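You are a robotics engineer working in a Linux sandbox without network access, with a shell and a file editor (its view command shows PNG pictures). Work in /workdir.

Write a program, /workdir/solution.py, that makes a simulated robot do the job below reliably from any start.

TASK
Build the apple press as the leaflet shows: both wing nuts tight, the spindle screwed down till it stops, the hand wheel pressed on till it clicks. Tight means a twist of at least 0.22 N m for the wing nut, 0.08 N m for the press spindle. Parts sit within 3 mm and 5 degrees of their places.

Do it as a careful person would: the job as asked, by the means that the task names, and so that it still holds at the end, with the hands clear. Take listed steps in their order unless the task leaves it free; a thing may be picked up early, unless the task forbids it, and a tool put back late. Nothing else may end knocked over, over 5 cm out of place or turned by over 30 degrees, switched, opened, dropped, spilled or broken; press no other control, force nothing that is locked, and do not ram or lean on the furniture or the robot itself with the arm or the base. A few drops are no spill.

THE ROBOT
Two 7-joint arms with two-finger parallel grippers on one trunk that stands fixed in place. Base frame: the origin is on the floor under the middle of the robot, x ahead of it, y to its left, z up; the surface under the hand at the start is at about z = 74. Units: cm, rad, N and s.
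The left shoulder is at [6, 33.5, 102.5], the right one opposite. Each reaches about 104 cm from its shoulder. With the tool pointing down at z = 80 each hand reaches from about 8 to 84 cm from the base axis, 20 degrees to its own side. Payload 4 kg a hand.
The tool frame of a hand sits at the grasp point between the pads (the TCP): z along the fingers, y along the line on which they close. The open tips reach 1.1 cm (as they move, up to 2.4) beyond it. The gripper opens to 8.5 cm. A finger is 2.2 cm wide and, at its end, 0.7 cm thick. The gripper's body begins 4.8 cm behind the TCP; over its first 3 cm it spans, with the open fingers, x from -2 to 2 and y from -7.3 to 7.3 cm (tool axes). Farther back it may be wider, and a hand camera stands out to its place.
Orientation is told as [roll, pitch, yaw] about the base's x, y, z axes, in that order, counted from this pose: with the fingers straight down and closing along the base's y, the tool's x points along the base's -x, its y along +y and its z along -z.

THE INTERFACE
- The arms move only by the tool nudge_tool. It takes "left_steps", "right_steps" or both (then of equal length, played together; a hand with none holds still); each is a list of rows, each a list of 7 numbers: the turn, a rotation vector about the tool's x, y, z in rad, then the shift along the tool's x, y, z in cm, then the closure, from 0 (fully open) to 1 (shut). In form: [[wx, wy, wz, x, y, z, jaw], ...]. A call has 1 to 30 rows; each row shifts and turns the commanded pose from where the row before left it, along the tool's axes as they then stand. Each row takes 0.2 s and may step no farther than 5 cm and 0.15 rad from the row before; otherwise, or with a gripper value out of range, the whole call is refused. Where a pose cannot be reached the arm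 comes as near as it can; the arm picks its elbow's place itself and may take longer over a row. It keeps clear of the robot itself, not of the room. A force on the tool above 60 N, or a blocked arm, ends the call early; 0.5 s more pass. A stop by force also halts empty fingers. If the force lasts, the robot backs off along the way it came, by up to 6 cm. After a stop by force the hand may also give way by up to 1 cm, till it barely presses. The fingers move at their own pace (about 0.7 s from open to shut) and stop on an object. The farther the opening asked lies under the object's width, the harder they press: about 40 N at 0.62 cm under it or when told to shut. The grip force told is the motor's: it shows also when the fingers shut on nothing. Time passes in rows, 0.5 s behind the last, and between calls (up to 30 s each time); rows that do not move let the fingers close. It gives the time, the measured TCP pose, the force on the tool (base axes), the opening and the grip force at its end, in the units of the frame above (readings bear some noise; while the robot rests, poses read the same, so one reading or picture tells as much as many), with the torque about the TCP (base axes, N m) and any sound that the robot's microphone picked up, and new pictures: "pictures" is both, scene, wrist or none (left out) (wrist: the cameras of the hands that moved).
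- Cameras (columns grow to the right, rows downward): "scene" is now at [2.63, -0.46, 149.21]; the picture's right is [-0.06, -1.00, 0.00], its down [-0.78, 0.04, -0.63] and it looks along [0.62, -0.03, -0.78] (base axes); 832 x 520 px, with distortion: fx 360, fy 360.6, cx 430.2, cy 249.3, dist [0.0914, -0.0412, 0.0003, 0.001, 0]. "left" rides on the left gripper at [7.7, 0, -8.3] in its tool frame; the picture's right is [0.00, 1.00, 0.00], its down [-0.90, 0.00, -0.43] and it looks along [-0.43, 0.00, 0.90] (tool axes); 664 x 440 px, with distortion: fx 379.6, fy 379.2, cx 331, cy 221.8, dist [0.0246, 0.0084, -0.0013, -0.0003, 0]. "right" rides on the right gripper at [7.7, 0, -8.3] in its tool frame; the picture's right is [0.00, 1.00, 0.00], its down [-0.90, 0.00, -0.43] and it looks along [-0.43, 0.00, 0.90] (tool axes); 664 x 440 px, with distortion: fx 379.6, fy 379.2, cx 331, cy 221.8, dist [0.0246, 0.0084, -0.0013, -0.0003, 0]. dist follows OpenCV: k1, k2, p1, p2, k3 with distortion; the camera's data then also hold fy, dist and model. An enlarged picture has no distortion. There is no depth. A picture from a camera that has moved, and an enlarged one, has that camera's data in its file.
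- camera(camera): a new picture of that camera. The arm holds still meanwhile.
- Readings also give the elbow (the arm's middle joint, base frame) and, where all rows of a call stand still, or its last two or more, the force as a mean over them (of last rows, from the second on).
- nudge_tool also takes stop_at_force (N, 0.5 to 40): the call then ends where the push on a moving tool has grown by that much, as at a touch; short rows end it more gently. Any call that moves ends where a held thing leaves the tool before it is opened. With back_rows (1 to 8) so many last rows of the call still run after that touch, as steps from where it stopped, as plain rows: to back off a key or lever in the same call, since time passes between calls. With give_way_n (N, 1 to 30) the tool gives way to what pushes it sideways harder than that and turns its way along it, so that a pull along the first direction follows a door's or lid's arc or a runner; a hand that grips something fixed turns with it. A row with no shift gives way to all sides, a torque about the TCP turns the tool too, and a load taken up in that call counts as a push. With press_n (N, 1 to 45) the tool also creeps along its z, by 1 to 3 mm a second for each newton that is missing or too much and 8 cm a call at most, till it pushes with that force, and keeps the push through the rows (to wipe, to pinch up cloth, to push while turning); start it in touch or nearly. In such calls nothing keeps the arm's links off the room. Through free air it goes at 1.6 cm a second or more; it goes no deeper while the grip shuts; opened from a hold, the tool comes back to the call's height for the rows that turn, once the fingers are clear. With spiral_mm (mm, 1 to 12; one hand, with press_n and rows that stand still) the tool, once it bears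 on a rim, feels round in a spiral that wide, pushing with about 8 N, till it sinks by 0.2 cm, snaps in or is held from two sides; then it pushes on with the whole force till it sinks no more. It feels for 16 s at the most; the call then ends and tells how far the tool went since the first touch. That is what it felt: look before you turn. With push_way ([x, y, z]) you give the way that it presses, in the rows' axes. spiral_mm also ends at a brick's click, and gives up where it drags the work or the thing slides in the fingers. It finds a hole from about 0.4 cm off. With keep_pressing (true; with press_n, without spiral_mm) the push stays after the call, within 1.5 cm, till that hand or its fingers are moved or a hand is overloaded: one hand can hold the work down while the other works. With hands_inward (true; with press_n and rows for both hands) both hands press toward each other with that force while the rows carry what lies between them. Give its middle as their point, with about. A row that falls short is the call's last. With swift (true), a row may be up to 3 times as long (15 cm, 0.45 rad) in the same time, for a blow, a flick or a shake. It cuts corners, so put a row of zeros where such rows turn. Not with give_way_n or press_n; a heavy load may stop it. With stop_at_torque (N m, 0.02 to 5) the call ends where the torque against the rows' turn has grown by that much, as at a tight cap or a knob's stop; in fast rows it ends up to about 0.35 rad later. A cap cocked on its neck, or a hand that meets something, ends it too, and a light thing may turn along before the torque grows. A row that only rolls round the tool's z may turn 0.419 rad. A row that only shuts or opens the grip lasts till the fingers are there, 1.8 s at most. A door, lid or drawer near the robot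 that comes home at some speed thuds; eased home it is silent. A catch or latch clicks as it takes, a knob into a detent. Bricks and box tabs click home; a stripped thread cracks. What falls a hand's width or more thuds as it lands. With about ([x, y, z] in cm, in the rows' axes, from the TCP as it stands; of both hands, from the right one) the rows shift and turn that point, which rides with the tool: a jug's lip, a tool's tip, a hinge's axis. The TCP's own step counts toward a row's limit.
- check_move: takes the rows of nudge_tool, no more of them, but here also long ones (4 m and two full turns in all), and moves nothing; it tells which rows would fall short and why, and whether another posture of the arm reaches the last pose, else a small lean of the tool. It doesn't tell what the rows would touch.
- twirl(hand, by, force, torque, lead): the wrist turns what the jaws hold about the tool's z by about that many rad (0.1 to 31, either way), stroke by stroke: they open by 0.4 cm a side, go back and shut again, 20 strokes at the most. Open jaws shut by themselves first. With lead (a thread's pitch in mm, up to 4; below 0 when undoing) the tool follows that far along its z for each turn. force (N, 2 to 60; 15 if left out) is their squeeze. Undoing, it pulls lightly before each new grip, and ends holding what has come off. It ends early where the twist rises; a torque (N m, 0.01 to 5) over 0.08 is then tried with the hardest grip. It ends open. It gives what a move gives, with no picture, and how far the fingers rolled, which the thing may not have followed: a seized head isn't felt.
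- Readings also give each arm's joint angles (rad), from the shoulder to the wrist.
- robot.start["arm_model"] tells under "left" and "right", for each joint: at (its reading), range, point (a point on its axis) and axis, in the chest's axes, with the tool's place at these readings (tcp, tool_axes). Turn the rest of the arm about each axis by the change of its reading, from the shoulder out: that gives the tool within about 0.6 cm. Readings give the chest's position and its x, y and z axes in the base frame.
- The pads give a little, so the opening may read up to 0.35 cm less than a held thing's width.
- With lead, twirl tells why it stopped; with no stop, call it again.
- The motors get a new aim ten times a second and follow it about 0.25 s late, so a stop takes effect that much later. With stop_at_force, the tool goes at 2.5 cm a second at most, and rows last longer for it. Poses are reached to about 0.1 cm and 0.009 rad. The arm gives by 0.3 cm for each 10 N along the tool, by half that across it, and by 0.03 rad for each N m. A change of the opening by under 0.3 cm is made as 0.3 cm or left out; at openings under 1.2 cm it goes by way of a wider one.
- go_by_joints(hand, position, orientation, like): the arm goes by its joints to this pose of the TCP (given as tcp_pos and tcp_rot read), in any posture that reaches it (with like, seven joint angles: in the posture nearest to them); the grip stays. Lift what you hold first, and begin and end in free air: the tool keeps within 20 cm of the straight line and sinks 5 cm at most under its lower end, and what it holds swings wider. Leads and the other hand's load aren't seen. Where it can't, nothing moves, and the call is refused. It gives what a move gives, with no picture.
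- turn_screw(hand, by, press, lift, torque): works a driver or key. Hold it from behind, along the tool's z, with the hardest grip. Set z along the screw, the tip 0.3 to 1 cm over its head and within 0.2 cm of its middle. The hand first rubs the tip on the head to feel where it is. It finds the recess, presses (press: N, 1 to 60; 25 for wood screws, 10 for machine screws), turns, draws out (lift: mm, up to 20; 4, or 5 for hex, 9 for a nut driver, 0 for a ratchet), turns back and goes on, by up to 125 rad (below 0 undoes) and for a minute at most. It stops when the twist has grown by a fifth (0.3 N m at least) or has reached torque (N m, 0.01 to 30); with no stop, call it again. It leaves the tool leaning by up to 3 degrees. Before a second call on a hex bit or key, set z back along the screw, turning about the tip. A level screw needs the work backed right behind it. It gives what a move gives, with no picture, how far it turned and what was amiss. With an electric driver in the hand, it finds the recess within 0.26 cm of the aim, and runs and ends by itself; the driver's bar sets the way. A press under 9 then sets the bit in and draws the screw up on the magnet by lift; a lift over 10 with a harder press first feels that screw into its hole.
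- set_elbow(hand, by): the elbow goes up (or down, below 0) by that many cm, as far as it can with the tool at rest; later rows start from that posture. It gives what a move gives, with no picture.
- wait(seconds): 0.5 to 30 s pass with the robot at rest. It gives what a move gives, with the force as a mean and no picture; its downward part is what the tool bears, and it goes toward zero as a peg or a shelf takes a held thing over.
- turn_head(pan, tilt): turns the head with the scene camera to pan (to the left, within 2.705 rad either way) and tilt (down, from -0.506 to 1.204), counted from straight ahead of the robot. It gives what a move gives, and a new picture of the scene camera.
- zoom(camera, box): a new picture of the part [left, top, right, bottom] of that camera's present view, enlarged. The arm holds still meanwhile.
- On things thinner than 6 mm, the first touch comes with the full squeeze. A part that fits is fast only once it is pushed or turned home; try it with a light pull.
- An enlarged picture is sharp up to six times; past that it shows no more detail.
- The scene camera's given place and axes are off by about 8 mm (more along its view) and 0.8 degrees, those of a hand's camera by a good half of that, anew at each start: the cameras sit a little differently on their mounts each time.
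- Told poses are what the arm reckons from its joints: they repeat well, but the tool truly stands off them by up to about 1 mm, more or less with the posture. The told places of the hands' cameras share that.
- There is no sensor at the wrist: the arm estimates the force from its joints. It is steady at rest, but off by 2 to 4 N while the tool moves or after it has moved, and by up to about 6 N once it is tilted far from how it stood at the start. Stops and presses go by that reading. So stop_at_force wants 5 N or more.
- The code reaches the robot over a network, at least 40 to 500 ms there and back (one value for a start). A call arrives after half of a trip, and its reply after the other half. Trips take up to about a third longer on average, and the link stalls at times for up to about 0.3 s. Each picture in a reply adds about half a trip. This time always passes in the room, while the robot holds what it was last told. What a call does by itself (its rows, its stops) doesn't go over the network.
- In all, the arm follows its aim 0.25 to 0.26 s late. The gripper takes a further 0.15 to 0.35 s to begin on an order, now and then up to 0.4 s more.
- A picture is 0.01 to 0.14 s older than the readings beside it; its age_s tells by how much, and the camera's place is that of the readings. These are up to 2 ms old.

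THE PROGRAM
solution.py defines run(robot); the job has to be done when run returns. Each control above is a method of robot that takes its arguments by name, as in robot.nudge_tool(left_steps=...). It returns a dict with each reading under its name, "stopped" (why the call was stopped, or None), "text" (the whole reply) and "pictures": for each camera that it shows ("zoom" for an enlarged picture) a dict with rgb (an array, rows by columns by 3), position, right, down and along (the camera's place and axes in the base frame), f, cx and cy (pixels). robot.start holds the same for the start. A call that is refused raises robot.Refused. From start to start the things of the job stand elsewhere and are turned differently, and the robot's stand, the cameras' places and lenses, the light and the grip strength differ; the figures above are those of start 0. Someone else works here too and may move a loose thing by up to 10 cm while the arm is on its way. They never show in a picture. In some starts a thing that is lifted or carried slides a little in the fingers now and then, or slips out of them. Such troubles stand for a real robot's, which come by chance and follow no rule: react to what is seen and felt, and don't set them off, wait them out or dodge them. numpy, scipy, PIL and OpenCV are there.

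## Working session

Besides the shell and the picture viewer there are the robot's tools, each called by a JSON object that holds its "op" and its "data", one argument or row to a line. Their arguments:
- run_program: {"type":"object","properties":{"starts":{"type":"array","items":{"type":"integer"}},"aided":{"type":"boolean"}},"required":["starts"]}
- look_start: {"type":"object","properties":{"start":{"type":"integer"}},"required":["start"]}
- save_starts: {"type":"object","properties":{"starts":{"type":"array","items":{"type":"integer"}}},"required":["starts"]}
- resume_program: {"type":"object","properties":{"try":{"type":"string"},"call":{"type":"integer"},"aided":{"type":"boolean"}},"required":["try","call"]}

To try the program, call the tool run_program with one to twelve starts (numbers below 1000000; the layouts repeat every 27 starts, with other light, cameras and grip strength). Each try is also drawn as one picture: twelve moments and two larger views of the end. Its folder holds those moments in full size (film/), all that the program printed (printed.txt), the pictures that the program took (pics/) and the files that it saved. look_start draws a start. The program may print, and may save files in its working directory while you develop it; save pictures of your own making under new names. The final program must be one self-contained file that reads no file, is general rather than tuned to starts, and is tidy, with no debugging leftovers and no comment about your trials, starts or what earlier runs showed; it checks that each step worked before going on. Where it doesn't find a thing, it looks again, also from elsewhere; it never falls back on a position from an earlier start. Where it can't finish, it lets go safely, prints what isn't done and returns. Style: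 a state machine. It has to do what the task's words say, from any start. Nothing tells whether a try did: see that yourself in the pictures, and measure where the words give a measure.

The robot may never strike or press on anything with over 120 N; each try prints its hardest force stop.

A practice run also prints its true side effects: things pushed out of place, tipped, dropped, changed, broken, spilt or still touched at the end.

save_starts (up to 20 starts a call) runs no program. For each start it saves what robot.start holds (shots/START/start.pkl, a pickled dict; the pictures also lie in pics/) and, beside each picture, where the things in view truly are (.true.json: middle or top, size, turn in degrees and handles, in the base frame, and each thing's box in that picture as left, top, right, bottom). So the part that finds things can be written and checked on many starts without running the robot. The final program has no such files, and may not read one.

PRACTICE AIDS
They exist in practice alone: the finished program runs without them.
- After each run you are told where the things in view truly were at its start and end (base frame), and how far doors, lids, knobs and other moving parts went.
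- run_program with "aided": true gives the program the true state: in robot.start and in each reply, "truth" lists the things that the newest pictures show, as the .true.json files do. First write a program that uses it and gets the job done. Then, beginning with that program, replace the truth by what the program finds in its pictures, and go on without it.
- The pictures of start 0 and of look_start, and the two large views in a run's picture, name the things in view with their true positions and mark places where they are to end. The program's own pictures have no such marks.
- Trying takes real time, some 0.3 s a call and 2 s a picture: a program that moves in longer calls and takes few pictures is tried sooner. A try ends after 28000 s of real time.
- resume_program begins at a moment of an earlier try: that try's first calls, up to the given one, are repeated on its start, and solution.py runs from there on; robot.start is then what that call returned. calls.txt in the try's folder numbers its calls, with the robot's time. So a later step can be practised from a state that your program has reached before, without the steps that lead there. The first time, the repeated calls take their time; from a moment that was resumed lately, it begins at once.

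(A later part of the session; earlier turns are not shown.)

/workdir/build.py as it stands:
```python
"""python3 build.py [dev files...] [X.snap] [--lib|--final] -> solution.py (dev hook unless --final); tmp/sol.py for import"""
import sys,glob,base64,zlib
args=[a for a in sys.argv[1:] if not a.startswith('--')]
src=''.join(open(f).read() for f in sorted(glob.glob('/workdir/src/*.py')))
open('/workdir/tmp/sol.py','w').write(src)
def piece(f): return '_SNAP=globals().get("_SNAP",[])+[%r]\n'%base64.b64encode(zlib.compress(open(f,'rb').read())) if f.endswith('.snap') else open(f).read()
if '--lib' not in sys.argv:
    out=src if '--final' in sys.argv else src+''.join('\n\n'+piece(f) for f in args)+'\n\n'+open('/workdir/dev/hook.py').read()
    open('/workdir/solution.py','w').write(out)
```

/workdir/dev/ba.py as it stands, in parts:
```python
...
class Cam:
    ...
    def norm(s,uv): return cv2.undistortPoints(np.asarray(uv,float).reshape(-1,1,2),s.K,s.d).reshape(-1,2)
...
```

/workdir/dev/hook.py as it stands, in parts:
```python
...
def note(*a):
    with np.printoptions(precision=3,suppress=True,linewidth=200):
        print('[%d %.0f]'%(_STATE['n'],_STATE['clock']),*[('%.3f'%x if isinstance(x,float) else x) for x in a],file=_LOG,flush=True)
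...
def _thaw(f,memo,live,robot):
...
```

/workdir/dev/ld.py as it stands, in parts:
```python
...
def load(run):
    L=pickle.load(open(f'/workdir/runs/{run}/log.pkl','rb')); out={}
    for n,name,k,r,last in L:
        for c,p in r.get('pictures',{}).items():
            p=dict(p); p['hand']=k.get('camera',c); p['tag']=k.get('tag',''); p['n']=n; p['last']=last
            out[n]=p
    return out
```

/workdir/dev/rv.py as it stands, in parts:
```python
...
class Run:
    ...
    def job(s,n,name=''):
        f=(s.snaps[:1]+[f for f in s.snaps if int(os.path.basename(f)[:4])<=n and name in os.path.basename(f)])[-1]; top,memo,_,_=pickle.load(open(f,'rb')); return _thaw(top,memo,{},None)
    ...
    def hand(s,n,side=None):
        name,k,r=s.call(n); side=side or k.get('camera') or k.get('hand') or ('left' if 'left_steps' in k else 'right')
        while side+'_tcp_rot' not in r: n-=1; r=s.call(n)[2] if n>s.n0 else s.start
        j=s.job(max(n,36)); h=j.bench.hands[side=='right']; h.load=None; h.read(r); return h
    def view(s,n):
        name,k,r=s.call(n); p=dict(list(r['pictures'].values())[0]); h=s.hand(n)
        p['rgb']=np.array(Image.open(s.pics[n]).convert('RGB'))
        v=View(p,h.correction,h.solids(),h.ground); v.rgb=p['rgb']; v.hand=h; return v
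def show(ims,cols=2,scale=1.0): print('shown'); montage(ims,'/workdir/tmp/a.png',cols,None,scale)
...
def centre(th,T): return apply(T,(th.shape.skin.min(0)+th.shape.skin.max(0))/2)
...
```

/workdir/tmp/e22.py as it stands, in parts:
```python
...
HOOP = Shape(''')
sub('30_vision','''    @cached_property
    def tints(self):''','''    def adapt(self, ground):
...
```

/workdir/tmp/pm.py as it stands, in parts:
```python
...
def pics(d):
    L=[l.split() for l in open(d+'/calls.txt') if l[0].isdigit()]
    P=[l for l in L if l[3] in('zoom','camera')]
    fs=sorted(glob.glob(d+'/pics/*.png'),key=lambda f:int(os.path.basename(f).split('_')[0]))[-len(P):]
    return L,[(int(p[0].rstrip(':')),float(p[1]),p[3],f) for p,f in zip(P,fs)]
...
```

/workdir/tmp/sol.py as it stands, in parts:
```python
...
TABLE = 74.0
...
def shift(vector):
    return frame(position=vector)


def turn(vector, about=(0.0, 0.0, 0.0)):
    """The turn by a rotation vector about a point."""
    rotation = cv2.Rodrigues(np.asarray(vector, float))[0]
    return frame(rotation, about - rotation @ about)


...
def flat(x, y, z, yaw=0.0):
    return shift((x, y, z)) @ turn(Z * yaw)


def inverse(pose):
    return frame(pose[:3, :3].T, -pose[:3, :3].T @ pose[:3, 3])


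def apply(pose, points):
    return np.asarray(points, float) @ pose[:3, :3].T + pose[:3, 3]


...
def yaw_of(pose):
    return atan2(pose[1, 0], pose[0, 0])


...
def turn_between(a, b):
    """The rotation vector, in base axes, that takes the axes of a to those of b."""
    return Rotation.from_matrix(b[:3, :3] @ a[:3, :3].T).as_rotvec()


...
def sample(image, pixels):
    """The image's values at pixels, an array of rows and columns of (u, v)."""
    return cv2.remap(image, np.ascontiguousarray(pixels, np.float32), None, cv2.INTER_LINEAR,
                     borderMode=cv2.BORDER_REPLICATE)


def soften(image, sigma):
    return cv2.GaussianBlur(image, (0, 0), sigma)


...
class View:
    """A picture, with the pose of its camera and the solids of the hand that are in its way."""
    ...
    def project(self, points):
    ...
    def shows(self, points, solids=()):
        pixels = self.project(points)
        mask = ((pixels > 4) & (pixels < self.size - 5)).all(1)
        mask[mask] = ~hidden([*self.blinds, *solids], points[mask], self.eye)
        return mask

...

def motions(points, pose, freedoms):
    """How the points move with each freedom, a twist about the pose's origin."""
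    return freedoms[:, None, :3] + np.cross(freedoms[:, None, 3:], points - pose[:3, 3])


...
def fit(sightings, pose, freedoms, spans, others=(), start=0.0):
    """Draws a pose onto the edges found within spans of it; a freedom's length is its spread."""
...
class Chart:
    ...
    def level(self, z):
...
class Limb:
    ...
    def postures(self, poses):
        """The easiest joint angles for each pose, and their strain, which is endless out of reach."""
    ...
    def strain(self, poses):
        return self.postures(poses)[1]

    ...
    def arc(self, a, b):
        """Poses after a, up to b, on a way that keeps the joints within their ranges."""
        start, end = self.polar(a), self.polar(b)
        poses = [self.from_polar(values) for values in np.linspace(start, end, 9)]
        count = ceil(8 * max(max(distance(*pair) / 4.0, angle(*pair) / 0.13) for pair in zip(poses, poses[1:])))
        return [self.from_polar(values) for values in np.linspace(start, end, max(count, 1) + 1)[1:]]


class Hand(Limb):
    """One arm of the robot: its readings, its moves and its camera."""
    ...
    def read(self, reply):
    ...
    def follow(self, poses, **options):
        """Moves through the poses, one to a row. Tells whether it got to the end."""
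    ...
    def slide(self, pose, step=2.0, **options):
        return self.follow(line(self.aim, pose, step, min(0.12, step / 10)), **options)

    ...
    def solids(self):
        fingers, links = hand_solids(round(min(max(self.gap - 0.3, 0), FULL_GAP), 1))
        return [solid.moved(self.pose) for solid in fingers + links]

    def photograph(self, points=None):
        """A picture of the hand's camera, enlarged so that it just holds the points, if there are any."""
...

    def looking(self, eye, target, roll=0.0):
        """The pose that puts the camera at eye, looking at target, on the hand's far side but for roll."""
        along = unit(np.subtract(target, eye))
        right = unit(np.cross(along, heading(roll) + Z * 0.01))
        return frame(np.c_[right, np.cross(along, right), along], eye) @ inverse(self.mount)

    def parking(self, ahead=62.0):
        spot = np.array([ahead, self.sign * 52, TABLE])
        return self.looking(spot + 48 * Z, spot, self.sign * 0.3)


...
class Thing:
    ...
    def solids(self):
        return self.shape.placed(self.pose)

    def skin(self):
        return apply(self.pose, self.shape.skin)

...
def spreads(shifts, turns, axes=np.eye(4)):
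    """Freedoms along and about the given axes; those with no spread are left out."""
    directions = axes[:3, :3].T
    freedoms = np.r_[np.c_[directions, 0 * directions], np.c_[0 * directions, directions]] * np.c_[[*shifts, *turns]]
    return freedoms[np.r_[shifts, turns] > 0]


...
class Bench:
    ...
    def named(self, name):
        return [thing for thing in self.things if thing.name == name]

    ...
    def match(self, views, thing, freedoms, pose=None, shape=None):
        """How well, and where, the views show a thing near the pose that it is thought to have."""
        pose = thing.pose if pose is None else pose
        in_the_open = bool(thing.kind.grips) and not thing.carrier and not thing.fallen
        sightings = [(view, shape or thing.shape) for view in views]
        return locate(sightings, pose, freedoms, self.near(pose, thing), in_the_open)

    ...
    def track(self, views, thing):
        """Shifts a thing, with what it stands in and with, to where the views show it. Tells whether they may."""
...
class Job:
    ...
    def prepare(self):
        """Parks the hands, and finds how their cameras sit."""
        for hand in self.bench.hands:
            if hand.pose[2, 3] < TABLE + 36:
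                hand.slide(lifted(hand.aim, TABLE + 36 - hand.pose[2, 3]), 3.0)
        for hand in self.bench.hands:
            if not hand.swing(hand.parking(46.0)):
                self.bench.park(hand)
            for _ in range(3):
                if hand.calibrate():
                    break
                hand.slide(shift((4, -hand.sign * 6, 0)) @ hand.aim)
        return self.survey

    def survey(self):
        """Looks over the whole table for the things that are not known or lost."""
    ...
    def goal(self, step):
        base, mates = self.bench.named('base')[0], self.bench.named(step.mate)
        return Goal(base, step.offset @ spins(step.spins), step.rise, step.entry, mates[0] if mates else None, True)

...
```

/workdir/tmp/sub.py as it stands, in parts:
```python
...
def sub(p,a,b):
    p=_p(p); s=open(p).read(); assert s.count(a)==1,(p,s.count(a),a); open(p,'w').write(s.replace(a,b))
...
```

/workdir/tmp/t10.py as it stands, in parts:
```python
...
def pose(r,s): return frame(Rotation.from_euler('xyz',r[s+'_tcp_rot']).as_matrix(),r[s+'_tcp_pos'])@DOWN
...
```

```bash
cd /workdir
cat > tmp/u1.py <<'E'
import sys; sys.path[:0]=['/workdir/dev','/workdir/tmp']
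from rv import *
R=Run('037_start142')
ims=[np.array(Image.open(R.pics[n]).convert('RGB')) for n in sorted(R.pics)[:3]]
for n in (380,382,397,494,497,503):
    ims.append(np.array(Image.open(R.d+'/dbg/%04d.jpg'%n).convert('RGB')))
show([cv2.resize(i,(531,352),interpolation=cv2.INTER_AREA) for i in ims],3,1.0)
for d in sorted(glob.glob('/workdir/runs/03[27]*')):
    R=Run(os.path.basename(d)); j=R.job(100)
    print(d[-12:],[(h.correction[:3,3].round(2),np.degrees(turn_between(np.eye(4),h.correction)).round(2)) for h in j.bench.hands])
E
python3 tmp/u1.py
```

```text
shown
032_start122 [(array([-0.06,  0.32,  0.08]), array([-0.32, -0.13,  0.42])), (array([ 0.38, -0.31, -0.41]), array([-0.36, -0.3 ,  0.12]))]
032_start123 [(array([ 0.1 ,  0.29, -0.75]), array([ 0.49,  0.45, -0.18])), (array([-0.18, -0.28,  0.21]), array([-0.06, -0.26, -0.1 ]))]
032_start124 [(array([-0.25,  0.61,  0.17]), array([0.16, 0.56, 0.12])), (array([-0.13,  0.09, -0.31]), array([ 0.04, -0.14, -0.5 ]))]
032_start125 [(array([-0.35, -0.4 ,  0.61]), array([ 0.1 ,  0.33, -0.57])), (array([ 0.1 ,  0.39, -0.59]), array([-0.28,  0.24, -0.07]))]
032_start126 [(array([-0.18,  0.22, -0.21]), array([-0.05,  0.05,  0.19])), (array([-0.39, -0.09, -0.32]), array([-0.23,  0.67, -0.18]))]
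032_start127 [(array([ 0.22,  0.13, -1.45]), array([-0.03,  0.03,  0.22])), (array([ 0.11, -0.4 ,  0.21]), array([0.3 , 0.43, 0.22]))]
032_start128 [(array([0.08, 0.01, 1.34]), array([-0.02,  0.02,  0.12])), (array([ 0.06, -0.17,  0.08]), array([-0.16,  0.3 ,  0.14]))]
032_start129 [(array([-0.04,  0.25,  0.36]), array([ 0.24, -0.16,  0.18])), (array([-0.02,  0.65, -1.45]), array([-0.07,  0.82,  0.03]))]
037_start142 [(array([-0.07, -0.06,  0.36]), array([ 0.4 ,  0.25, -0.06])), (array([-0.75, -0.12,  0.14]), array([ 0.51,  0.25, -0.05]))]
037_start148 [(array([ 0.41,  0.37, -0.93]), array([0.27, 0.37, 0.33])), (array([-0.38, -0.16, -0.86]), array([-0.9 ,  0.47, -0.33]))]
```

View /workdir/tmp/a.png

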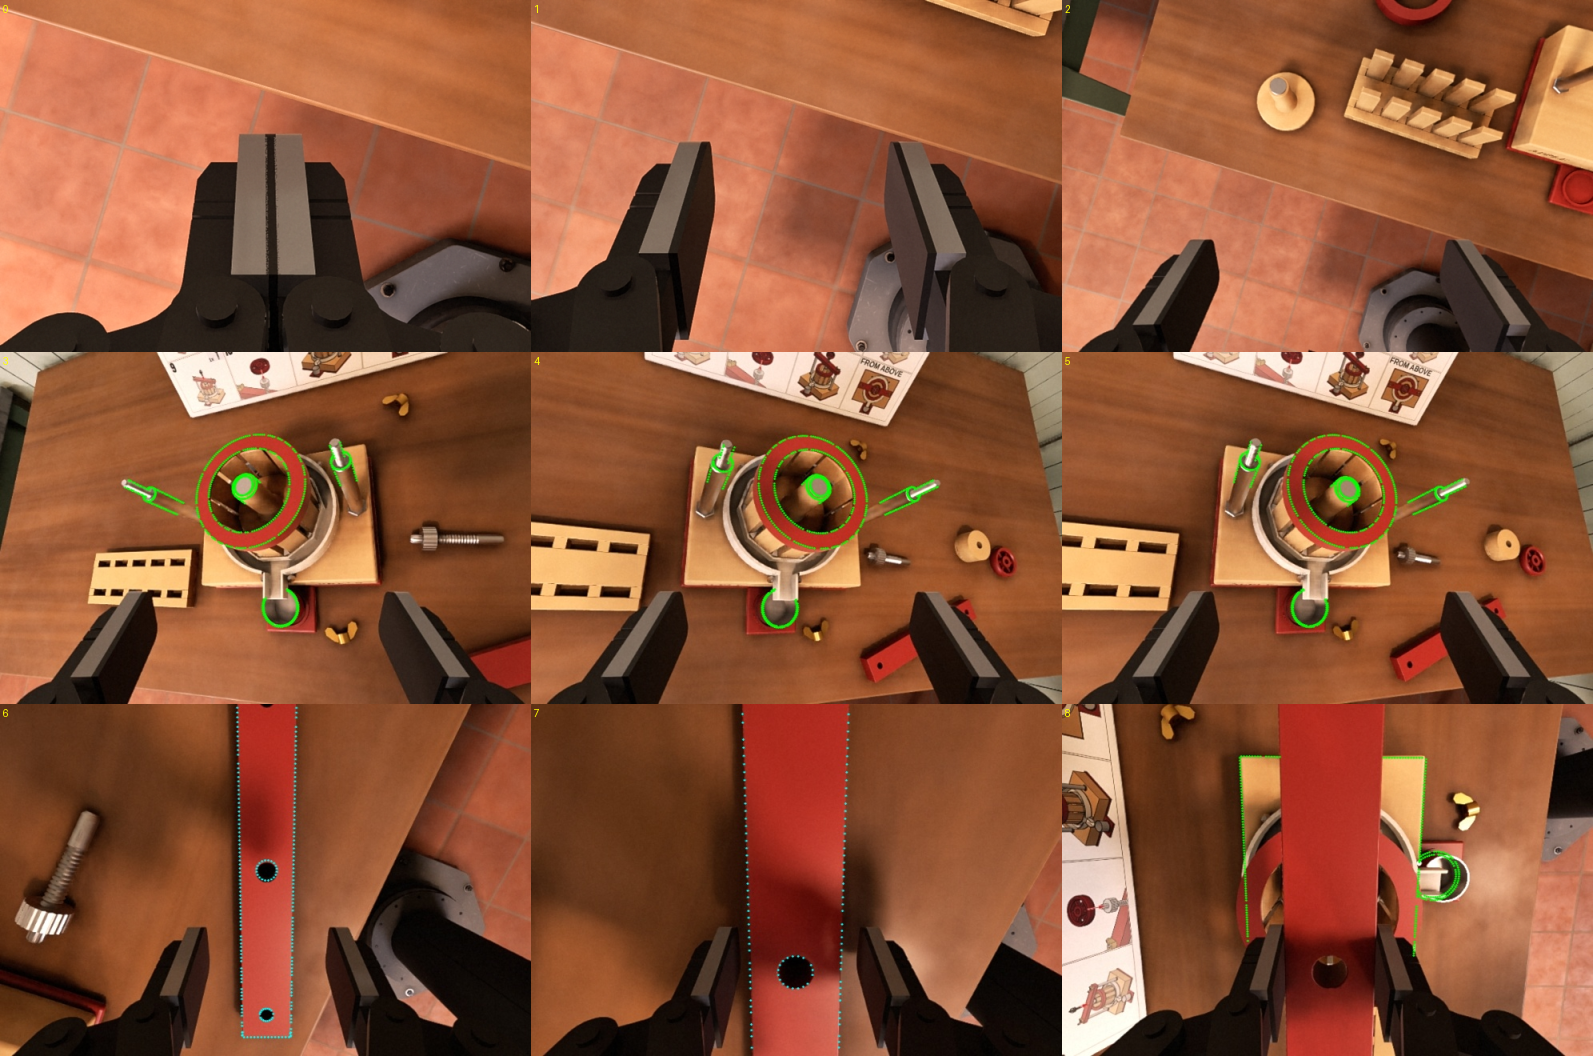

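```bash
cd /workdir && cat dev/sv.py | head -40; cat tmp/t44.py; python3 - <<'E'
import json,glob
f=sorted(glob.glob('/workdir/shots/7/pics/*.true.json'))[0]; print(f); j=json.load(open(f)); print(json.dumps(j)[:700])
E
sed -n 1,120p src/10_geometry.py
```

```text
import sys,pickle,time,json,glob; sys.path[:0]=['/workdir/tmp','/workdir/dev','/workdir']
from sol import *
from montage import montage
np.set_printoptions(precision=3,suppress=True,linewidth=170)
LEVEL=np.eye(6)[[0,1,5]]
STARTS=(0,1,3,4,5,7,10,12,15,16,20,23,25)
def survey(s):
    S=pickle.load(open(glob.glob(f'/workdir/runs/0[01][09]_start{s}/survey.pkl')[0],'rb')); f,l=hand_solids(8.5); V=[]
    for h,p,T in S['views']:
        v=View(p,S['corr'][h],[x.moved(T) for x in f+l]); v.rgb=p['rgb']; V.append(v)
    return V
def overlay(v,items,rgb=None,r=0.7):
    im=(v.rgb if rgb is None else rgb).copy()
    for shape,pose,others in items:
        for u in v.project(v.outline(shape,pose,others)[0]): cv2.circle(im,(int(u[0]*16),int(u[1]*16)),int(r*16),(0,255,255),-1,cv2.LINE_AA,4)
    return im
def mosaic(V,z=75,cell=0.2,low=(38,-75),high=(105,75)):
    g=np.stack(np.meshgrid(np.arange(high[1],low[1],-cell),np.arange(high[0],low[0],-cell))[::-1],-1); P=np.dstack([g,np.full(g.shape[:2],z)])
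    out=np.zeros(P.shape,np.uint8); best=np.zeros(P.shape[:2])
    for v in V:
        w=v.shows(P.reshape(-1,3)).reshape(best.shape)*unit(v.eye-P)[...,2]; m=w>best; out[m]=sample(v.rgb,v.project(P))[m]; best=np.maximum(best,w)
    return out
from ld import load
_P=None
def close(n):
    global _P
    _P=_P or load('004_start0'); p=_P[n]; h=p['hand']
    c={'right':[-0.0018,-0.0045,-0.0044,-0.512,-0.12,0.05],'left':[-0.0155,-0.0015,-0.0013,-0.25,-0.12,0.0]}[h]
    T=frame(Rotation.from_euler('xyz',p['last'][h+'_tcp_rot']).as_matrix(),p['last'][h+'_tcp_pos'])@DOWN; f,l=hand_solids(8.5)
    v=View(p,shift(c[3:])@turn(c[:3]),[x.moved(T) for x in f+l]); v.rgb=p['rgb']; return v
from scipy.optimize import least_squares
def measure(cases,build,par,free,spans=(0.25,0.15,0.1,0.06,0.05),dof=LEVEL,quiet=False):
    """cases: list of [views, pose]; build(par)->Shape (same point count!)"""
    par=dict(par); nf=len(free); K=len(dof); x=np.r_[[par[k] for k in free],np.zeros(K*len(cases))]
    def un(x): q=dict(par); q.update(zip(free,x[:nf])); return q
    def pose(x,i): return displace(cases[i][1],x[nf+K*i:nf+K*i+K]@dof)
    for sp in spans:
        sh=build(un(x)); obs=[]
        for i,(V,_) in enumerate(cases):
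            T=pose(x,i)
# whole first survey offline: every candidate's score/support, true or false
from svl import *
cv2.setNumThreads(1)
REF={l:r[-1][1] for l,r in refs().items()}
def survey(name):
    V=views(name)
    for side in ('left','right'):
        own=[v for v in V if v.side==side]; g=np.median([v.ground for v in own],0)
        for v in own: v.adapt(g)
    ch=Chart(V,(36,-72),(104,72),0.25); ref=REF[layout(name)]; b=object.__new__(Bench); b.things=[]; out=[]
    fits=[]; _fit=sol.fit
    def spy(*a,**k): m=_fit(*a,**k); fits.append((a[1],m)); return m
    sol.fit=spy; _search=ch.search; last={}
    def sspy(shape,rest,count): last['c']=_search(shape,rest,count); return last['c']
    ch.search=sspy
    for kind in KINDS.values():
        while len(b.named(kind.name))<kind.count and kind.name!='stave':
            fits.clear(); pose=b.find(ch,kind); mine=[p for n,p in ref if n==kind.name]
            err=lambda p:min(kind.shape.apart(p,q) for q in mine)
            cands=[(next(s for s,p in last['c'] if p is start),m.support,m.count,err(m.pose)) for start,m in fits]
            out.append((kind.name,None if pose is None else err(pose),cands))
            if pose is None: print(name,kind.name,'NONE',[(round(s,2),round(err(p),1)) for s,p in last['c'][:3]],flush=True); break
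            if err(pose)>1.0: print(name,kind.name,'WRONG',np.round(cands,2),flush=True)
            b.things.append(Thing(kind,pose))
            if kind.name=='rack': rack=b.things[-1]; b.things+=[Thing(KINDS['stave'],pose@p,rack) for p in POCKETS]
    sol.fit=_fit; del ch.search; import gc; gc.collect()
    return out
part=int(sys.argv[1]); names=[n for n in NAMES if len(sys.argv)<3 or re.search(sys.argv[2],n)]
t=time.time(); res={n:survey(n) for n in names[part::2]}; print((time.time()-t)/len(res),'s each')
pickle.dump(res,open(f'/workdir/tmp/m{part}.pkl','wb'))
/workdir/shots/7/pics/000_left.true.json
{"time_s": 0.0, "things": [{"name": "steel juice cup", "centre": [49.6, -32.2, 75.8], "size": [4.8, 4.8, 3.6], "yaw": -2.0, "tilt": 0, "foot_top_z": [74.0, 77.6]}, {"name": "juice pan", "centre": [92.1, -25.0, 75.3], "size": [16.0, 18.8, 2.6], "yaw": 168.0, "tilt": 0, "foot_top_z": [74.0, 76.6]}, {"name": "basket stave", "centre": [58.2, 49.7, 79.1], "size": [2.6, 0.9, 9.0], "yaw": -92.0, "tilt": 0, "foot_top_z": [74.6, 83.6], "box": [323, 178, 357, 222]}, {"name": "basket stave", "centre": [58.1, 45.7, 79.1], "size": [2.6, 0.9, 9.0], "yaw": -92.0, "tilt": 0, "foot_top_z": [74.6, 83.6], "box": [272, 177, 311, 220]}, {"name": "basket stave", "centre": [57.9, 41.7, 79.1], "size": [2.6, 0.9, 9.
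"""Builds the apple press of the leaflet with two arms and their hand cameras.

The parts are known by their shapes. They are found by matching their outlines in pictures,
taken with a grip that suits both the place they lie in and the place they go to, set in under
a force guard, and looked at again. Lengths are in cm, angles in rad, poses are 4 x 4 matrices.
"""
import contextlib
import itertools
from collections import Counter, namedtuple
from dataclasses import dataclass
from functools import cached_property, lru_cache
from math import acos, atan2, ceil, cos, hypot, pi, radians, sin, sqrt

import cv2
import numpy as np
from scipy.spatial.transform import Rotation

TABLE = 74.0
X, Y, Z = np.eye(3)
DOWN = np.diag([-1.0, 1.0, -1.0, 1.0])


class Trouble(Exception):
    """A step did not go as it should; it may leave a doubt about where a thing is."""

    def __init__(self, message, doubt=None):
        super().__init__(message)
        self.doubt = doubt


# ---------------------------------------------------------------------------------- poses

def frame(rotation=np.eye(3), position=(0.0, 0.0, 0.0)):
    pose = np.eye(4)
    pose[:3, :3], pose[:3, 3] = rotation, position
    return pose


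def shift(vector):
    return frame(position=vector)


def turn(vector, about=(0.0, 0.0, 0.0)):
    """The turn by a rotation vector about a point."""
    rotation = cv2.Rodrigues(np.asarray(vector, float))[0]
    return frame(rotation, about - rotation @ about)


def lifted(poses, height):
    return shift(Z * height) @ poses


def flat(x, y, z, yaw=0.0):
    return shift((x, y, z)) @ turn(Z * yaw)


def inverse(pose):
    return frame(pose[:3, :3].T, -pose[:3, :3].T @ pose[:3, 3])


def apply(pose, points):
    return np.asarray(points, float) @ pose[:3, :3].T + pose[:3, 3]


def unit(vector):
    vector = np.asarray(vector, float)
    return vector / (np.linalg.norm(vector, axis=-1, keepdims=True) + 1e-12)


def heading(angle):
    return np.array([cos(angle), sin(angle), 0.0])


def grown(points, margin):
    return np.vstack([points + margin * way for way in (X, -X, Y, -Y)])


def yaw_of(pose):
    return atan2(pose[1, 0], pose[0, 0])


def wrap(angle, period=2 * pi):
    return (angle + period / 2) % period - period / 2


def turn_between(a, b):
    """The rotation vector, in base axes, that takes the axes of a to those of b."""
    return Rotation.from_matrix(b[:3, :3] @ a[:3, :3].T).as_rotvec()


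def distance(a, b):
    return float(np.linalg.norm(a[:3, 3] - b[:3, 3]))


def angle(a, b):
    return float(np.linalg.norm(turn_between(a, b)))


def displace(pose, twist):
    """The pose shifted by twist[:3] and turned by twist[3:] about its origin, in base axes."""
    return shift(twist[:3]) @ turn(twist[3:], pose[:3, 3]) @ pose


def blend(a, b, share):
    return displace(a, share * np.r_[b[:3, 3] - a[:3, 3], turn_between(a, b)])


def line(a, b, step=3.0, swing=0.12):
    """Evenly spaced poses after a, up to and with b."""
    count = max(1, ceil(distance(a, b) / step), ceil(angle(a, b) / swing))
    return [blend(a, b, k / count) for k in range(1, count + 1)]


# --------------------------------------------------------------------------------- solids

class Solid(namedtuple('Solid', 'pose half bore')):
    """A box of these half sizes or, where bore is a radius, a tube about its z."""

    def moved(self, pose):
        return Solid(pose @ self.pose, self.half, self.bore)
```

```bash
cd /workdir && cat > tmp/u2.py <<'E'
import sys; sys.path[:0]=['/workdir/dev','/workdir/tmp']
from rv import *
import re
cv2.setNumThreads(1)
NAMES={'cup':'cup','hoop':'hoop','plate':'plate','beam':'beam','nut':'nut','stave':'stave'}
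for d in sorted(glob.glob('/workdir/runs/0[23][2379]_start1[0-9][0-9]')):
    try: R=Run(os.path.basename(d))
    except Exception as e: continue
    lay=int(d.split('start')[1])%27
    T=[t for f in glob.glob(f'/workdir/shots/{lay}/pics/*.true.json') for t in json.load(open(f))['things']]
    n=next(int(os.path.basename(f)[:4]) for f in R.snaps if 'choose' in f); j=R.job(n,'choose')
    n0=next(int(os.path.basename(f)[:4]) for f in R.snaps if 'survey' in f)
    out={'left':[],'right':[]}
    for k in sorted(R.pics):
        if not n0<k<=n: continue
        try: v=R.view(k)
        except AttributeError: Hand.ground=None; v=R.view(k)
        for th in j.bench.things:
            if th.name not in ('cup','hoop','plate','beam'): continue
            c=centre(th,th.pose); q=min(T,key=lambda q:np.linalg.norm(q['centre']-c))
            if np.linalg.norm(q['centre']-c)>1.2 or not v.shows(th.skin()).mean()>0.9: continue
            m=fit([(v,th.shape)],th.pose,spreads((0.4,0.4,0),(0,0,0.02)),(0.5,0.3,0.2,0.1),j.bench.solids(th))
            if m.support>0.6:
                c=centre(th,m.pose); out[v.hand.side].append((v.pose[:3,:3].T@((c-q['centre'])*(1,1,0)))[:2]/(v.eye[2]-c[2]-12)*57.3)
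    hops=collections=None
    log=open(d+'/log.txt').read()
    print(d[-12:],*[f"{s[0]} {np.median(o,0).round(2)} ±{np.std(o,0).round(2)} n{len(o)}" for s,o in out.items() if o],'stops',log.count('FORCE')-log.count('insert d'),'centre',log.count('>> centre'),flush=True)
E
python3 tmp/u2.py 2>&1 | tail -40
```

```text
023_start100 l [ 0.01 -0.2 ] ±[0.06 0.07] n4 r [-0.05 -0.21] ±[0.1  0.02] n3 stops 1 centre 0
023_start101 l [ 0.23 -0.07] ±[0.16 0.09] n4 r [0.28 0.33] ±[0.09 0.09] n5 stops 5 centre 0
023_start102 l [-0.33 -0.33] ±[0. 0.] n1 r [0.15 0.04] ±[0.02 0.06] n2 stops 2 centre 0
023_start103 l [ 0.02 -0.29] ±[0.01 0.04] n2 r [-0.05 -0.03] ±[0.03 0.02] n2 stops 1 centre 0
023_start104 l [-0.01 -0.36] ±[0.27 0.04] n3 r [0.04 0.17] ±[0.04 0.14] n4 stops 5 centre 0
023_start105 l [-0.28 -0.02] ±[0.05 0.12] n3 r [ 0.11 -0.04] ±[0.04 0.03] n3 stops 2 centre 0
027_start106 l [-0.2  0. ] ±[0.2  0.03] n3 r [-0.19 -0.25] ±[0.1  0.07] n5 stops -1 centre 1
027_start107 l [-0.14  0.21] ±[0.15 0.16] n4 r [-0.06 -0.23] ±[0.16 0.12] n3 stops 1 centre 0
027_start108 l [ 0.05 -0.05] ±[0.02 0.13] n4 r [-0.06  0.18] ±[0.08 0.07] n4 stops 3 centre 1
027_start109 l [-0.07 -0.24] ±[0. 0.] n1 r [ 0.26 -0.1 ] ±[0.12 0.12] n3 stops 7 centre 1
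027_start110 l [ 0.07 -0.1 ] ±[0.04 0.06] n3 r [-0.18  0.12] ±[0.1  0.07] n3 stops 1 centre 1
027_start111 l [-0.01  0.23] ±[0. 0.] n1 r [ 0.1  -0.32] ±[0.04 0.08] n2 stops 23 centre 3
027_start112 l [ 0.16 -0.07] ±[0.11 0.03] n2 r [ 0.06 -0.15] ±[0.03 0.07] n3 stops 12 centre 0
027_start113 l [0.02 0.11] ±[0.12 0.14] n5 r [ 0.18 -0.04] ±[0.08 0.12] n8 stops 2 centre 2
029_start114 l [0.09 0.07] ±[0.15 0.07] n3 r [-0.28 -0.08] ±[0.08 0.19] n3 stops 1 centre 0
029_start115 l [-0.09 -0.28] ±[0.03 0.08] n3 r [-0.14 -0.27] ±[0.11 0.08] n3 stops 0 centre 0
029_start116 l [ 0.06 -0.36] ±[0.05 0.05] n5 r [ 0.14 -0.2 ] ±[0.03 0.05] n4 stops 4 centre 1
029_start117 l [-0.05 -0.48] ±[0.09 0.08] n4 r [ 0.01 -0.09] ±[0.11 0.02] n3 stops 1 centre 0
029_start118 l [ 0.1  -0.51] ±[0.03 0.02] n2 r [0.25 0.06] ±[0.13 0.06] n3 stops 3 centre 0
029_start119 l [0.11 0.18] ±[0.1  0.06] n3 r [ 0.05 -0.25] ±[0.04 0.11] n3 stops 17 centre 0
029_start120 l [-0.12 -0.09] ±[0.06 0.09] n4 r [-0.09 -0.01] ±[0.03 0.08] n3 stops 1 centre 0
029_start121 l [-0.05 -0.28] ±[0.06 0.04] n4 r [-0.13  0.08] ±[0.16 0.09] n6 stops 1 centre 0
032_start122 l [-0.21 -0.06] ±[0.12 0.11] n2 r [-0.48  0.34] ±[0.03 0.21] n3 stops 16 centre 2
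032_start123 l [ 0.17 -0.19] ±[0. 0.] n1 r [ 0.   -0.14] ±[0.14 0.05] n3 stops 1 centre 0
032_start124 l [ 0.13 -0.47] ±[0.18 0.09] n3 r [ 0.02 -0.14] ±[0. 0.] n1 stops 12 centre 4
032_start125 l [-0.1  -0.02] ±[0.14 0.07] n4 r [ 0.05 -0.18] ±[0.17 0.08] n4 stops 10 centre 1
032_start126 l [ 0.16 -0.12] ±[0. 0.] n1 r [-0.44 -0.13] ±[0.05 0.1 ] n4 stops 5 centre 0
032_start127 l [-0.18 -0.32] ±[0.1  0.04] n4 r [ 0.08 -0.2 ] ±[0.09 0.06] n3 stops 1 centre 2
032_start128 l [-0.07 -0.22] ±[0.11 0.08] n8 r [-0.17 -0.04] ±[0.11 0.09] n9 stops 6 centre 0
032_start129 l [ 0.06 -0.09] ±[0. 0.] n1 r [ 0.06 -0.15] ±[0.03 0.06] n2 stops 1 centre 1
037_start142 l [-0.37 -0.4 ] ±[0.01 0.23] n3 r [-0.13 -0.12] ±[0.11 0.07] n3 stops 10 centre 7
037_start148 l [-0.06 -0.39] ±[0. 0.] n1 r [0.01 0.17] ±[0.09 0.05] n3 stops 16 centre 3
```

```bash
cd /workdir && cat > tmp/u3.py <<'E'
import sys; sys.path[:0]=['/workdir/dev','/workdir/tmp']
from rv import *
import re
cv2.setNumThreads(1); Hand.ground=None
rows={'nut':[],'wheel':[],'spindle':[]}
def num(f): return int(os.path.basename(f)[:4])
def load(f): top,memo,_,_=pickle.load(open(f,'rb')); return _thaw(top,memo,{},None)
for d in sorted(glob.glob('/workdir/runs/0[23][2379]_start1[0-9][0-9]')):
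    try: R=Run(os.path.basename(d))
    except Exception as e: continue
    beam_seen=None
    for i,f in enumerate(R.snaps):
        if '_inspect' not in f: continue
        j=load(f)
        if not j.plan.goal.final or j.thing.name not in ('beam','nut','wheel','spindle'): continue
        n=num(f); ks=[k for k in sorted(R.pics) if k>n][:2]; V=[R.view(k) for k in ks]
        th=j.thing; m=j.bench.match(V,th,spreads((0.12,0.12,0.2),(0.025,0.025,0.02)))
        if m.support<0.45: continue
        fa=[g for g in R.snaps[:i] if '_align' in g][-1]; fi=[g for g in R.snaps[:i] if '_insert' in g][-1]; fr=[g for g in R.snaps[:i] if '_release' in g][-1]
        ja,ji,jr=map(load,(fa,fi,fr)); hops=(num(fr)-num(fi)+1)//2
        seat=lambda q:(q.plan.goal.anchor.pose@q.plan.offset)[:2,3]
        if th.name=='beam':
            ch=m.pose@inverse(th.pose); beam_seen=flat(*m.pose[:3,3],yaw_of(ch))@shift(-th.pose[:3,3])@j.plan.goal.anchor.pose; continue
        if beam_seen is None: continue
        true=m.pose[:2,3]; v=R.view([k for k in sorted(R.pics) if k>num(fa)][0])
        ja.thing.pose=ji.thing.pose if False else ja.thing.pose
        mb=ja.bench.match([v],ja.bench.named('beam')[0],spreads((0.1,0.1,0),(0,0,0)))
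        est={'before':seat(ja),'tracked':seat(ji),'beamseen':(beam_seen@j.plan.offset)[:2,3],'beamtrack':seat(ja)+(mb.pose-ja.bench.named('beam')[0].pose)[:2,3],'went':jr.thing.pose[:2,3]}
        if th.name=='wheel': est['spindle']=ja.bench.named('spindle')[0].pose[:2,3]
        rows[th.name].append((d[-3:],hops,j.plan.hand.side[0],{k:e-true for k,e in est.items()}))
for name,r in rows.items():
    print(name,len(r))
    for k in r[0][3]:
        e=np.array([np.linalg.norm(x[3][k]) for x in r]); print('  %-10s rms %.3f  90%% %.3f max %.3f'%(k,np.sqrt((e**2).mean()),np.quantile(e,.9),e.max()),'mean',np.mean([x[3][k] for x in r],0))
    for x in r:
        if x[1]>1: print('    ',x[:3],{k:v.round(2).tolist() for k,v in x[3].items()})
E
python3 tmp/u3.py 2>&1 | tail -60
```

```text
Traceback (most recent call last):
  File "/workdir/tmp/u3.py", line 14, in <module>
    j=load(f)
  File "/workdir/tmp/u3.py", line 7, in load
    def load(f): top,memo,_,_=pickle.load(open(f,'rb')); return _thaw(top,memo,{},None)
                                                                ^^^^^
NameError: name '_thaw' is not defined
```

```bash
cd /workdir && sed -i 's/^from rv import \*/from rv import *; from rv import _thaw/' tmp/u3.py && time python3 tmp/u3.py 2>&1 | tail -60
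```

```text
nut 59
  before     rms 0.170  90% 0.274 max 0.410 mean [0.028 0.03 ]
  tracked    rms 0.125  90% 0.167 max 0.410 mean [0.052 0.005]
  beamseen   rms 0.203  90% 0.308 max 0.429 mean [0.036 0.033]
  beamtrack  rms 0.125  90% 0.167 max 0.410 mean [0.051 0.005]
  went       rms 0.072  90% 0.115 max 0.166 mean [-0.001  0.001]
     ('101', 4, 'r') {'before': [-0.0, 0.16], 'tracked': [0.08, 0.09], 'beamseen': [0.11, 0.16], 'beamtrack': [0.02, 0.1], 'went': [-0.09, -0.01]}
     ('105', 2, 'r') {'before': [0.1, 0.34], 'tracked': [0.02, 0.05], 'beamseen': [0.1, 0.32], 'beamtrack': [0.02, 0.05], 'went': [-0.02, -0.01]}
     ('109', 5, 'l') {'before': [0.04, 0.17], 'tracked': [0.04, 0.17], 'beamseen': [0.06, 0.15], 'beamtrack': [0.04, 0.17], 'went': [-0.12, -0.08]}
     ('116', 4, 'l') {'before': [0.11, 0.18], 'tracked': [0.13, 0.02], 'beamseen': [0.13, 0.22], 'beamtrack': [0.13, 0.02], 'went': [-0.07, 0.01]}
     ('118', 3, 'r') {'before': [0.08, -0.08], 'tracked': [0.09, -0.08], 'beamseen': [0.09, 0.07], 'beamtrack': [0.09, -0.08], 'went': [0.07, 0.03]}
     ('122', 12, 'r') {'before': [0.3, 0.28], 'tracked': [0.3, 0.28], 'beamseen': [0.3, 0.31], 'beamtrack': [0.3, 0.28], 'went': [0.12, -0.01]}
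     ('124', 4, 'r') {'before': [0.01, -0.11], 'tracked': [0.05, -0.14], 'beamseen': [0.15, -0.12], 'beamtrack': [0.05, -0.14], 'went': [-0.06, -0.05]}
     ('125', 4, 'l') {'before': [0.15, -0.08], 'tracked': [0.15, -0.08], 'beamseen': [0.12, -0.01], 'beamtrack': [0.15, -0.08], 'went': [-0.07, -0.02]}
wheel 28
  before     rms 0.166  90% 0.265 max 0.478 mean [ 0.036 -0.021]
  tracked    rms 0.197  90% 0.310 max 0.410 mean [-0.001 -0.02 ]
  beamseen   rms 0.184  90% 0.254 max 0.321 mean [0.027 0.032]
  beamtrack  rms 0.154  90% 0.228 max 0.486 mean [ 0.039 -0.021]
  went       rms 0.124  90% 0.197 max 0.273 mean [0.028 0.013]
  spindle    rms 0.160  90% 0.238 max 0.357 mean [ 0.023 -0.007]
     ('101', 4, 'r') {'before': [0.02, -0.13], 'tracked': [0.02, -0.13], 'beamseen': [0.01, -0.04], 'beamtrack': [0.15, -0.17], 'went': [-0.08, 0.02], 'spindle': [-0.16, 0.06]}
     ('104', 5, 'r') {'before': [0.05, 0.01], 'tracked': [0.06, 0.07], 'beamseen': [0.18, -0.04], 'beamtrack': [0.02, 0.01], 'went': [0.01, -0.04], 'spindle': [0.01, -0.03]}
     ('106', 2, 'r') {'before': [0.08, 0.09], 'tracked': [-0.25, 0.18], 'beamseen': [0.05, 0.13], 'beamtrack': [0.07, 0.09], 'went': [0.01, -0.03], 'spindle': [0.04, 0.04]}
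     ('108', 3, 'r') {'before': [0.07, -0.25], 'tracked': [0.13, -0.1], 'beamseen': [-0.11, -0.14], 'beamtrack': [-0.02, -0.24], 'went': [0.03, 0.04], 'spindle': [-0.1, -0.12]}
     ('111', 11, 'r') {'before': [0.48, -0.04], 'tracked': [0.28, -0.14], 'beamseen': [-0.1, 0.19], 'beamtrack': [0.48, -0.04], 'went': [-0.1, -0.02], 'spindle': [0.33, -0.03]}
     ('113', 2, 'r') {'before': [-0.08, 0.01], 'tracked': [-0.08, 0.01], 'beamseen': [0.03, 0.31], 'beamtrack': [0.04, 0.01], 'went': [0.03, 0.09], 'spindle': [0.01, 0.14]}
     ('119', 9, 'r') {'before': [0.17, -0.05], 'tracked': [-0.08, -0.4], 'beamseen': [-0.12, 0.15], 'beamtrack': [-0.04, -0.05], 'went': [-0.08, 0.05], 'spindle': [-0.08, 0.1]}
     ('119', 9, 'l') {'before': [-0.07, -0.3], 'tracked': [-0.07, -0.3], 'beamseen': [-0.11, 0.25], 'beamtrack': [-0.08, -0.3], 'went': [0.12, 0.09], 'spindle': [-0.32, -0.15]}
     ('122', 3, 'r') {'before': [-0.16, -0.07], 'tracked': [-0.24, -0.13], 'beamseen': [0.11, 0.11], 'beamtrack': [-0.02, -0.07], 'went': [-0.02, -0.01], 'spindle': [0.08, 0.07]}
     ('124', 2, 'r') {'before': [-0.15, 0.01], 'tracked': [-0.3, -0.06], 'beamseen': [0.2, -0.01], 'beamtrack': [0.02, 0.02], 'went': [-0.01, -0.01], 'spindle': [0.16, 0.06]}
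     ('126', 5, 'r') {'before': [-0.07, 0.02], 'tracked': [-0.13, 0.2], 'beamseen': [-0.14, -0.2], 'beamtrack': [-0.05, 0.02], 'went': [-0.15, -0.03], 'spindle': [-0.0, -0.23]}
spindle 27
  before     rms 0.176  90% 0.283 max 0.332 mean [ 0.013 -0.035]
  tracked    rms 0.093  90% 0.115 max 0.332 mean [-0.022 -0.029]
  beamseen   rms 0.251  90% 0.372 max 0.423 mean [-0.02   0.009]
  beamtrack  rms 0.080  90% 0.115 max 0.228 mean [-0.027 -0.027]
  went       rms 0.070  90% 0.126 max 0.146 mean [-0.015  0.002]
real	1m23.239s
user	1m39.575s
sys	0m1.902s
```

```bash
cd /workdir && cat tmp/sub.py
cat > tmp/e24.py <<'E'
from sub import *
sub('30_vision','''def motions(points, pose, freedoms):''','''def mismatch(views, spot):
    """How far the second of two views shows the table round a spot from where the first shows it."""
    cell, steps, maps = 0.125, np.arange(-200, 200), []
    points = spot + cell * np.dstack([*np.meshgrid(steps, steps), np.zeros((len(steps), len(steps)))])
    shown = np.all([view.shows(points[::4, ::4].reshape(-1, 3)) for view in views], 0).reshape(len(steps) // 4, -1)
    shown = cv2.erode(shown.astype(np.float32), None, iterations=5, borderValue=0)
    for view in views:
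        light = sample(np.log(view.image.mean(2) + 6), view.project(points))
        detail = np.tanh(10 * (light - soften(light, 3)))
        maps.append(detail * cv2.resize(soften(shown, 1.5), light.shape))
    likeness = cv2.matchTemplate(maps[1], maps[0][16:-16, 16:-16], cv2.TM_CCORR_NORMED)
    _, best, _, peak = cv2.minMaxLoc(cv2.resize(likeness, None, fx=9, fy=9, interpolation=cv2.INTER_LANCZOS4))
    return cell * ((np.array(peak) - 4) / 9 - 16) * (best > 0.5)


def motions(points, pose, freedoms):''')
sub('50_hand','''    def looking(self, eye, target, roll=0.0):''','''    def level(self):
        """Finds how the camera is tilted about the fingers, from two pictures that are rolled against each other."""
        spot, shots = np.array([58.0, self.sign * 36, TABLE]), []
        for roll in (0.9, -0.7):
            self.follow(self.arc(self.aim, self.looking(spot + 46 * Z, spot, self.sign * roll)))
            shots.append((self.photograph(), self.solids()))
        fingers = apply(inverse(self.mount), X)
        for _ in range(3):
            views = [View(picture, self.correction, blinds) for picture, blinds in shots]
            drift = np.linalg.solve((views[0].pose - views[1].pose)[:2, :2], mismatch(views, spot))
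            tilt = turn(np.cross(Z, (*drift, 0)) / (46 - fingers[2]), fingers)
            self.correction, self.mount = self.correction @ tilt, self.mount @ tilt

    def looking(self, eye, target, roll=0.0):''')
sub('85_job','''                hand.slide(shift((4, -hand.sign * 6, 0)) @ hand.aim)
        return self.survey''','''                hand.slide(shift((4, -hand.sign * 6, 0)) @ hand.aim)
            hand.level()
            hand.follow(hand.arc(hand.aim, hand.parking()))
        return self.survey''')
E
cd tmp && python3 e24.py && cd .. && cat > tmp/x_level.py <<'E'
def _STOP(job,name): return name=='choose'
_lv=Hand.level; _mm=mismatch
def mismatch(views,spot):
    r=_mm(views,spot); note('   mismatch',r); return r
def _level(s):
    c=s.correction; s.before=c; _lv(s); note('   level',s.side,np.degrees(turn_between(c,s.correction)))
Hand.level=_level
E
python3 build.py tmp/x_level.py && python3 - <<'E'
import sys; sys.path[:0]=['/workdir/dev','/workdir/tmp']
from rv import *
R=Run('037_start142'); j=R.job(100)
for h in j.bench.hands:
    spot=np.array([58.0,h.sign*36,TABLE]); a=h.parking(46.0)
    for roll in (0.9,-0.7,None):
        b=h.looking(spot+46*Z,spot,h.sign*roll) if roll else h.parking(); P=h.arc(a,b); print(h.side,roll,len(P),h.strain(P).max().round(2),b[:3,3],h.postures(b)[0]); a=b
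E
```

```text
def _p(p): return '/workdir/'+(p if '/' in p else 'src/'+p+('' if p.endswith('.py') else '.py'))
def sub(p,a,b):
    p=_p(p); s=open(p).read(); assert s.count(a)==1,(p,s.count(a),a); open(p,'w').write(s.replace(a,b))
def cut(p,start,end,new):
    """replace from start (inclusive) up to end (exclusive; None = EOF)"""
    p=_p(p); s=open(p).read(); a=s.index(start); b=s.index(end,a+1) if end else len(s)
    open(p,'w').write(s[:a]+new+s[b:])
left 0.9 7 0.0 [ 55.902  33.165 109.567] [[ 0.239  0.29   0.     1.448  0.421  1.242 -1.241]]
left -0.7 14 0.0 [ 55.227  38.18  109.567] [[-0.334  0.252  0.     1.499 -0.403  1.182  1.152]]
left None 8 0.0 [ 58.668  50.845 111.567] [[-0.333  0.271  0.     1.411 -0.013  1.022  0.04 ]]
right 0.9 7 0.0 [ 55.212 -33.561 109.362] [[ 0.23   0.27  -0.     1.482  0.418  1.222 -1.245]]
right -0.7 14 0.0 [ 55.644 -38.858 109.362] [[-0.347  0.271 -0.     1.48  -0.406  1.194  1.157]]
right None 8 0.0 [ 58.322 -51.561 111.362] [[-0.356  0.27  -0.     1.416 -0.03   1.02   0.062]]
```

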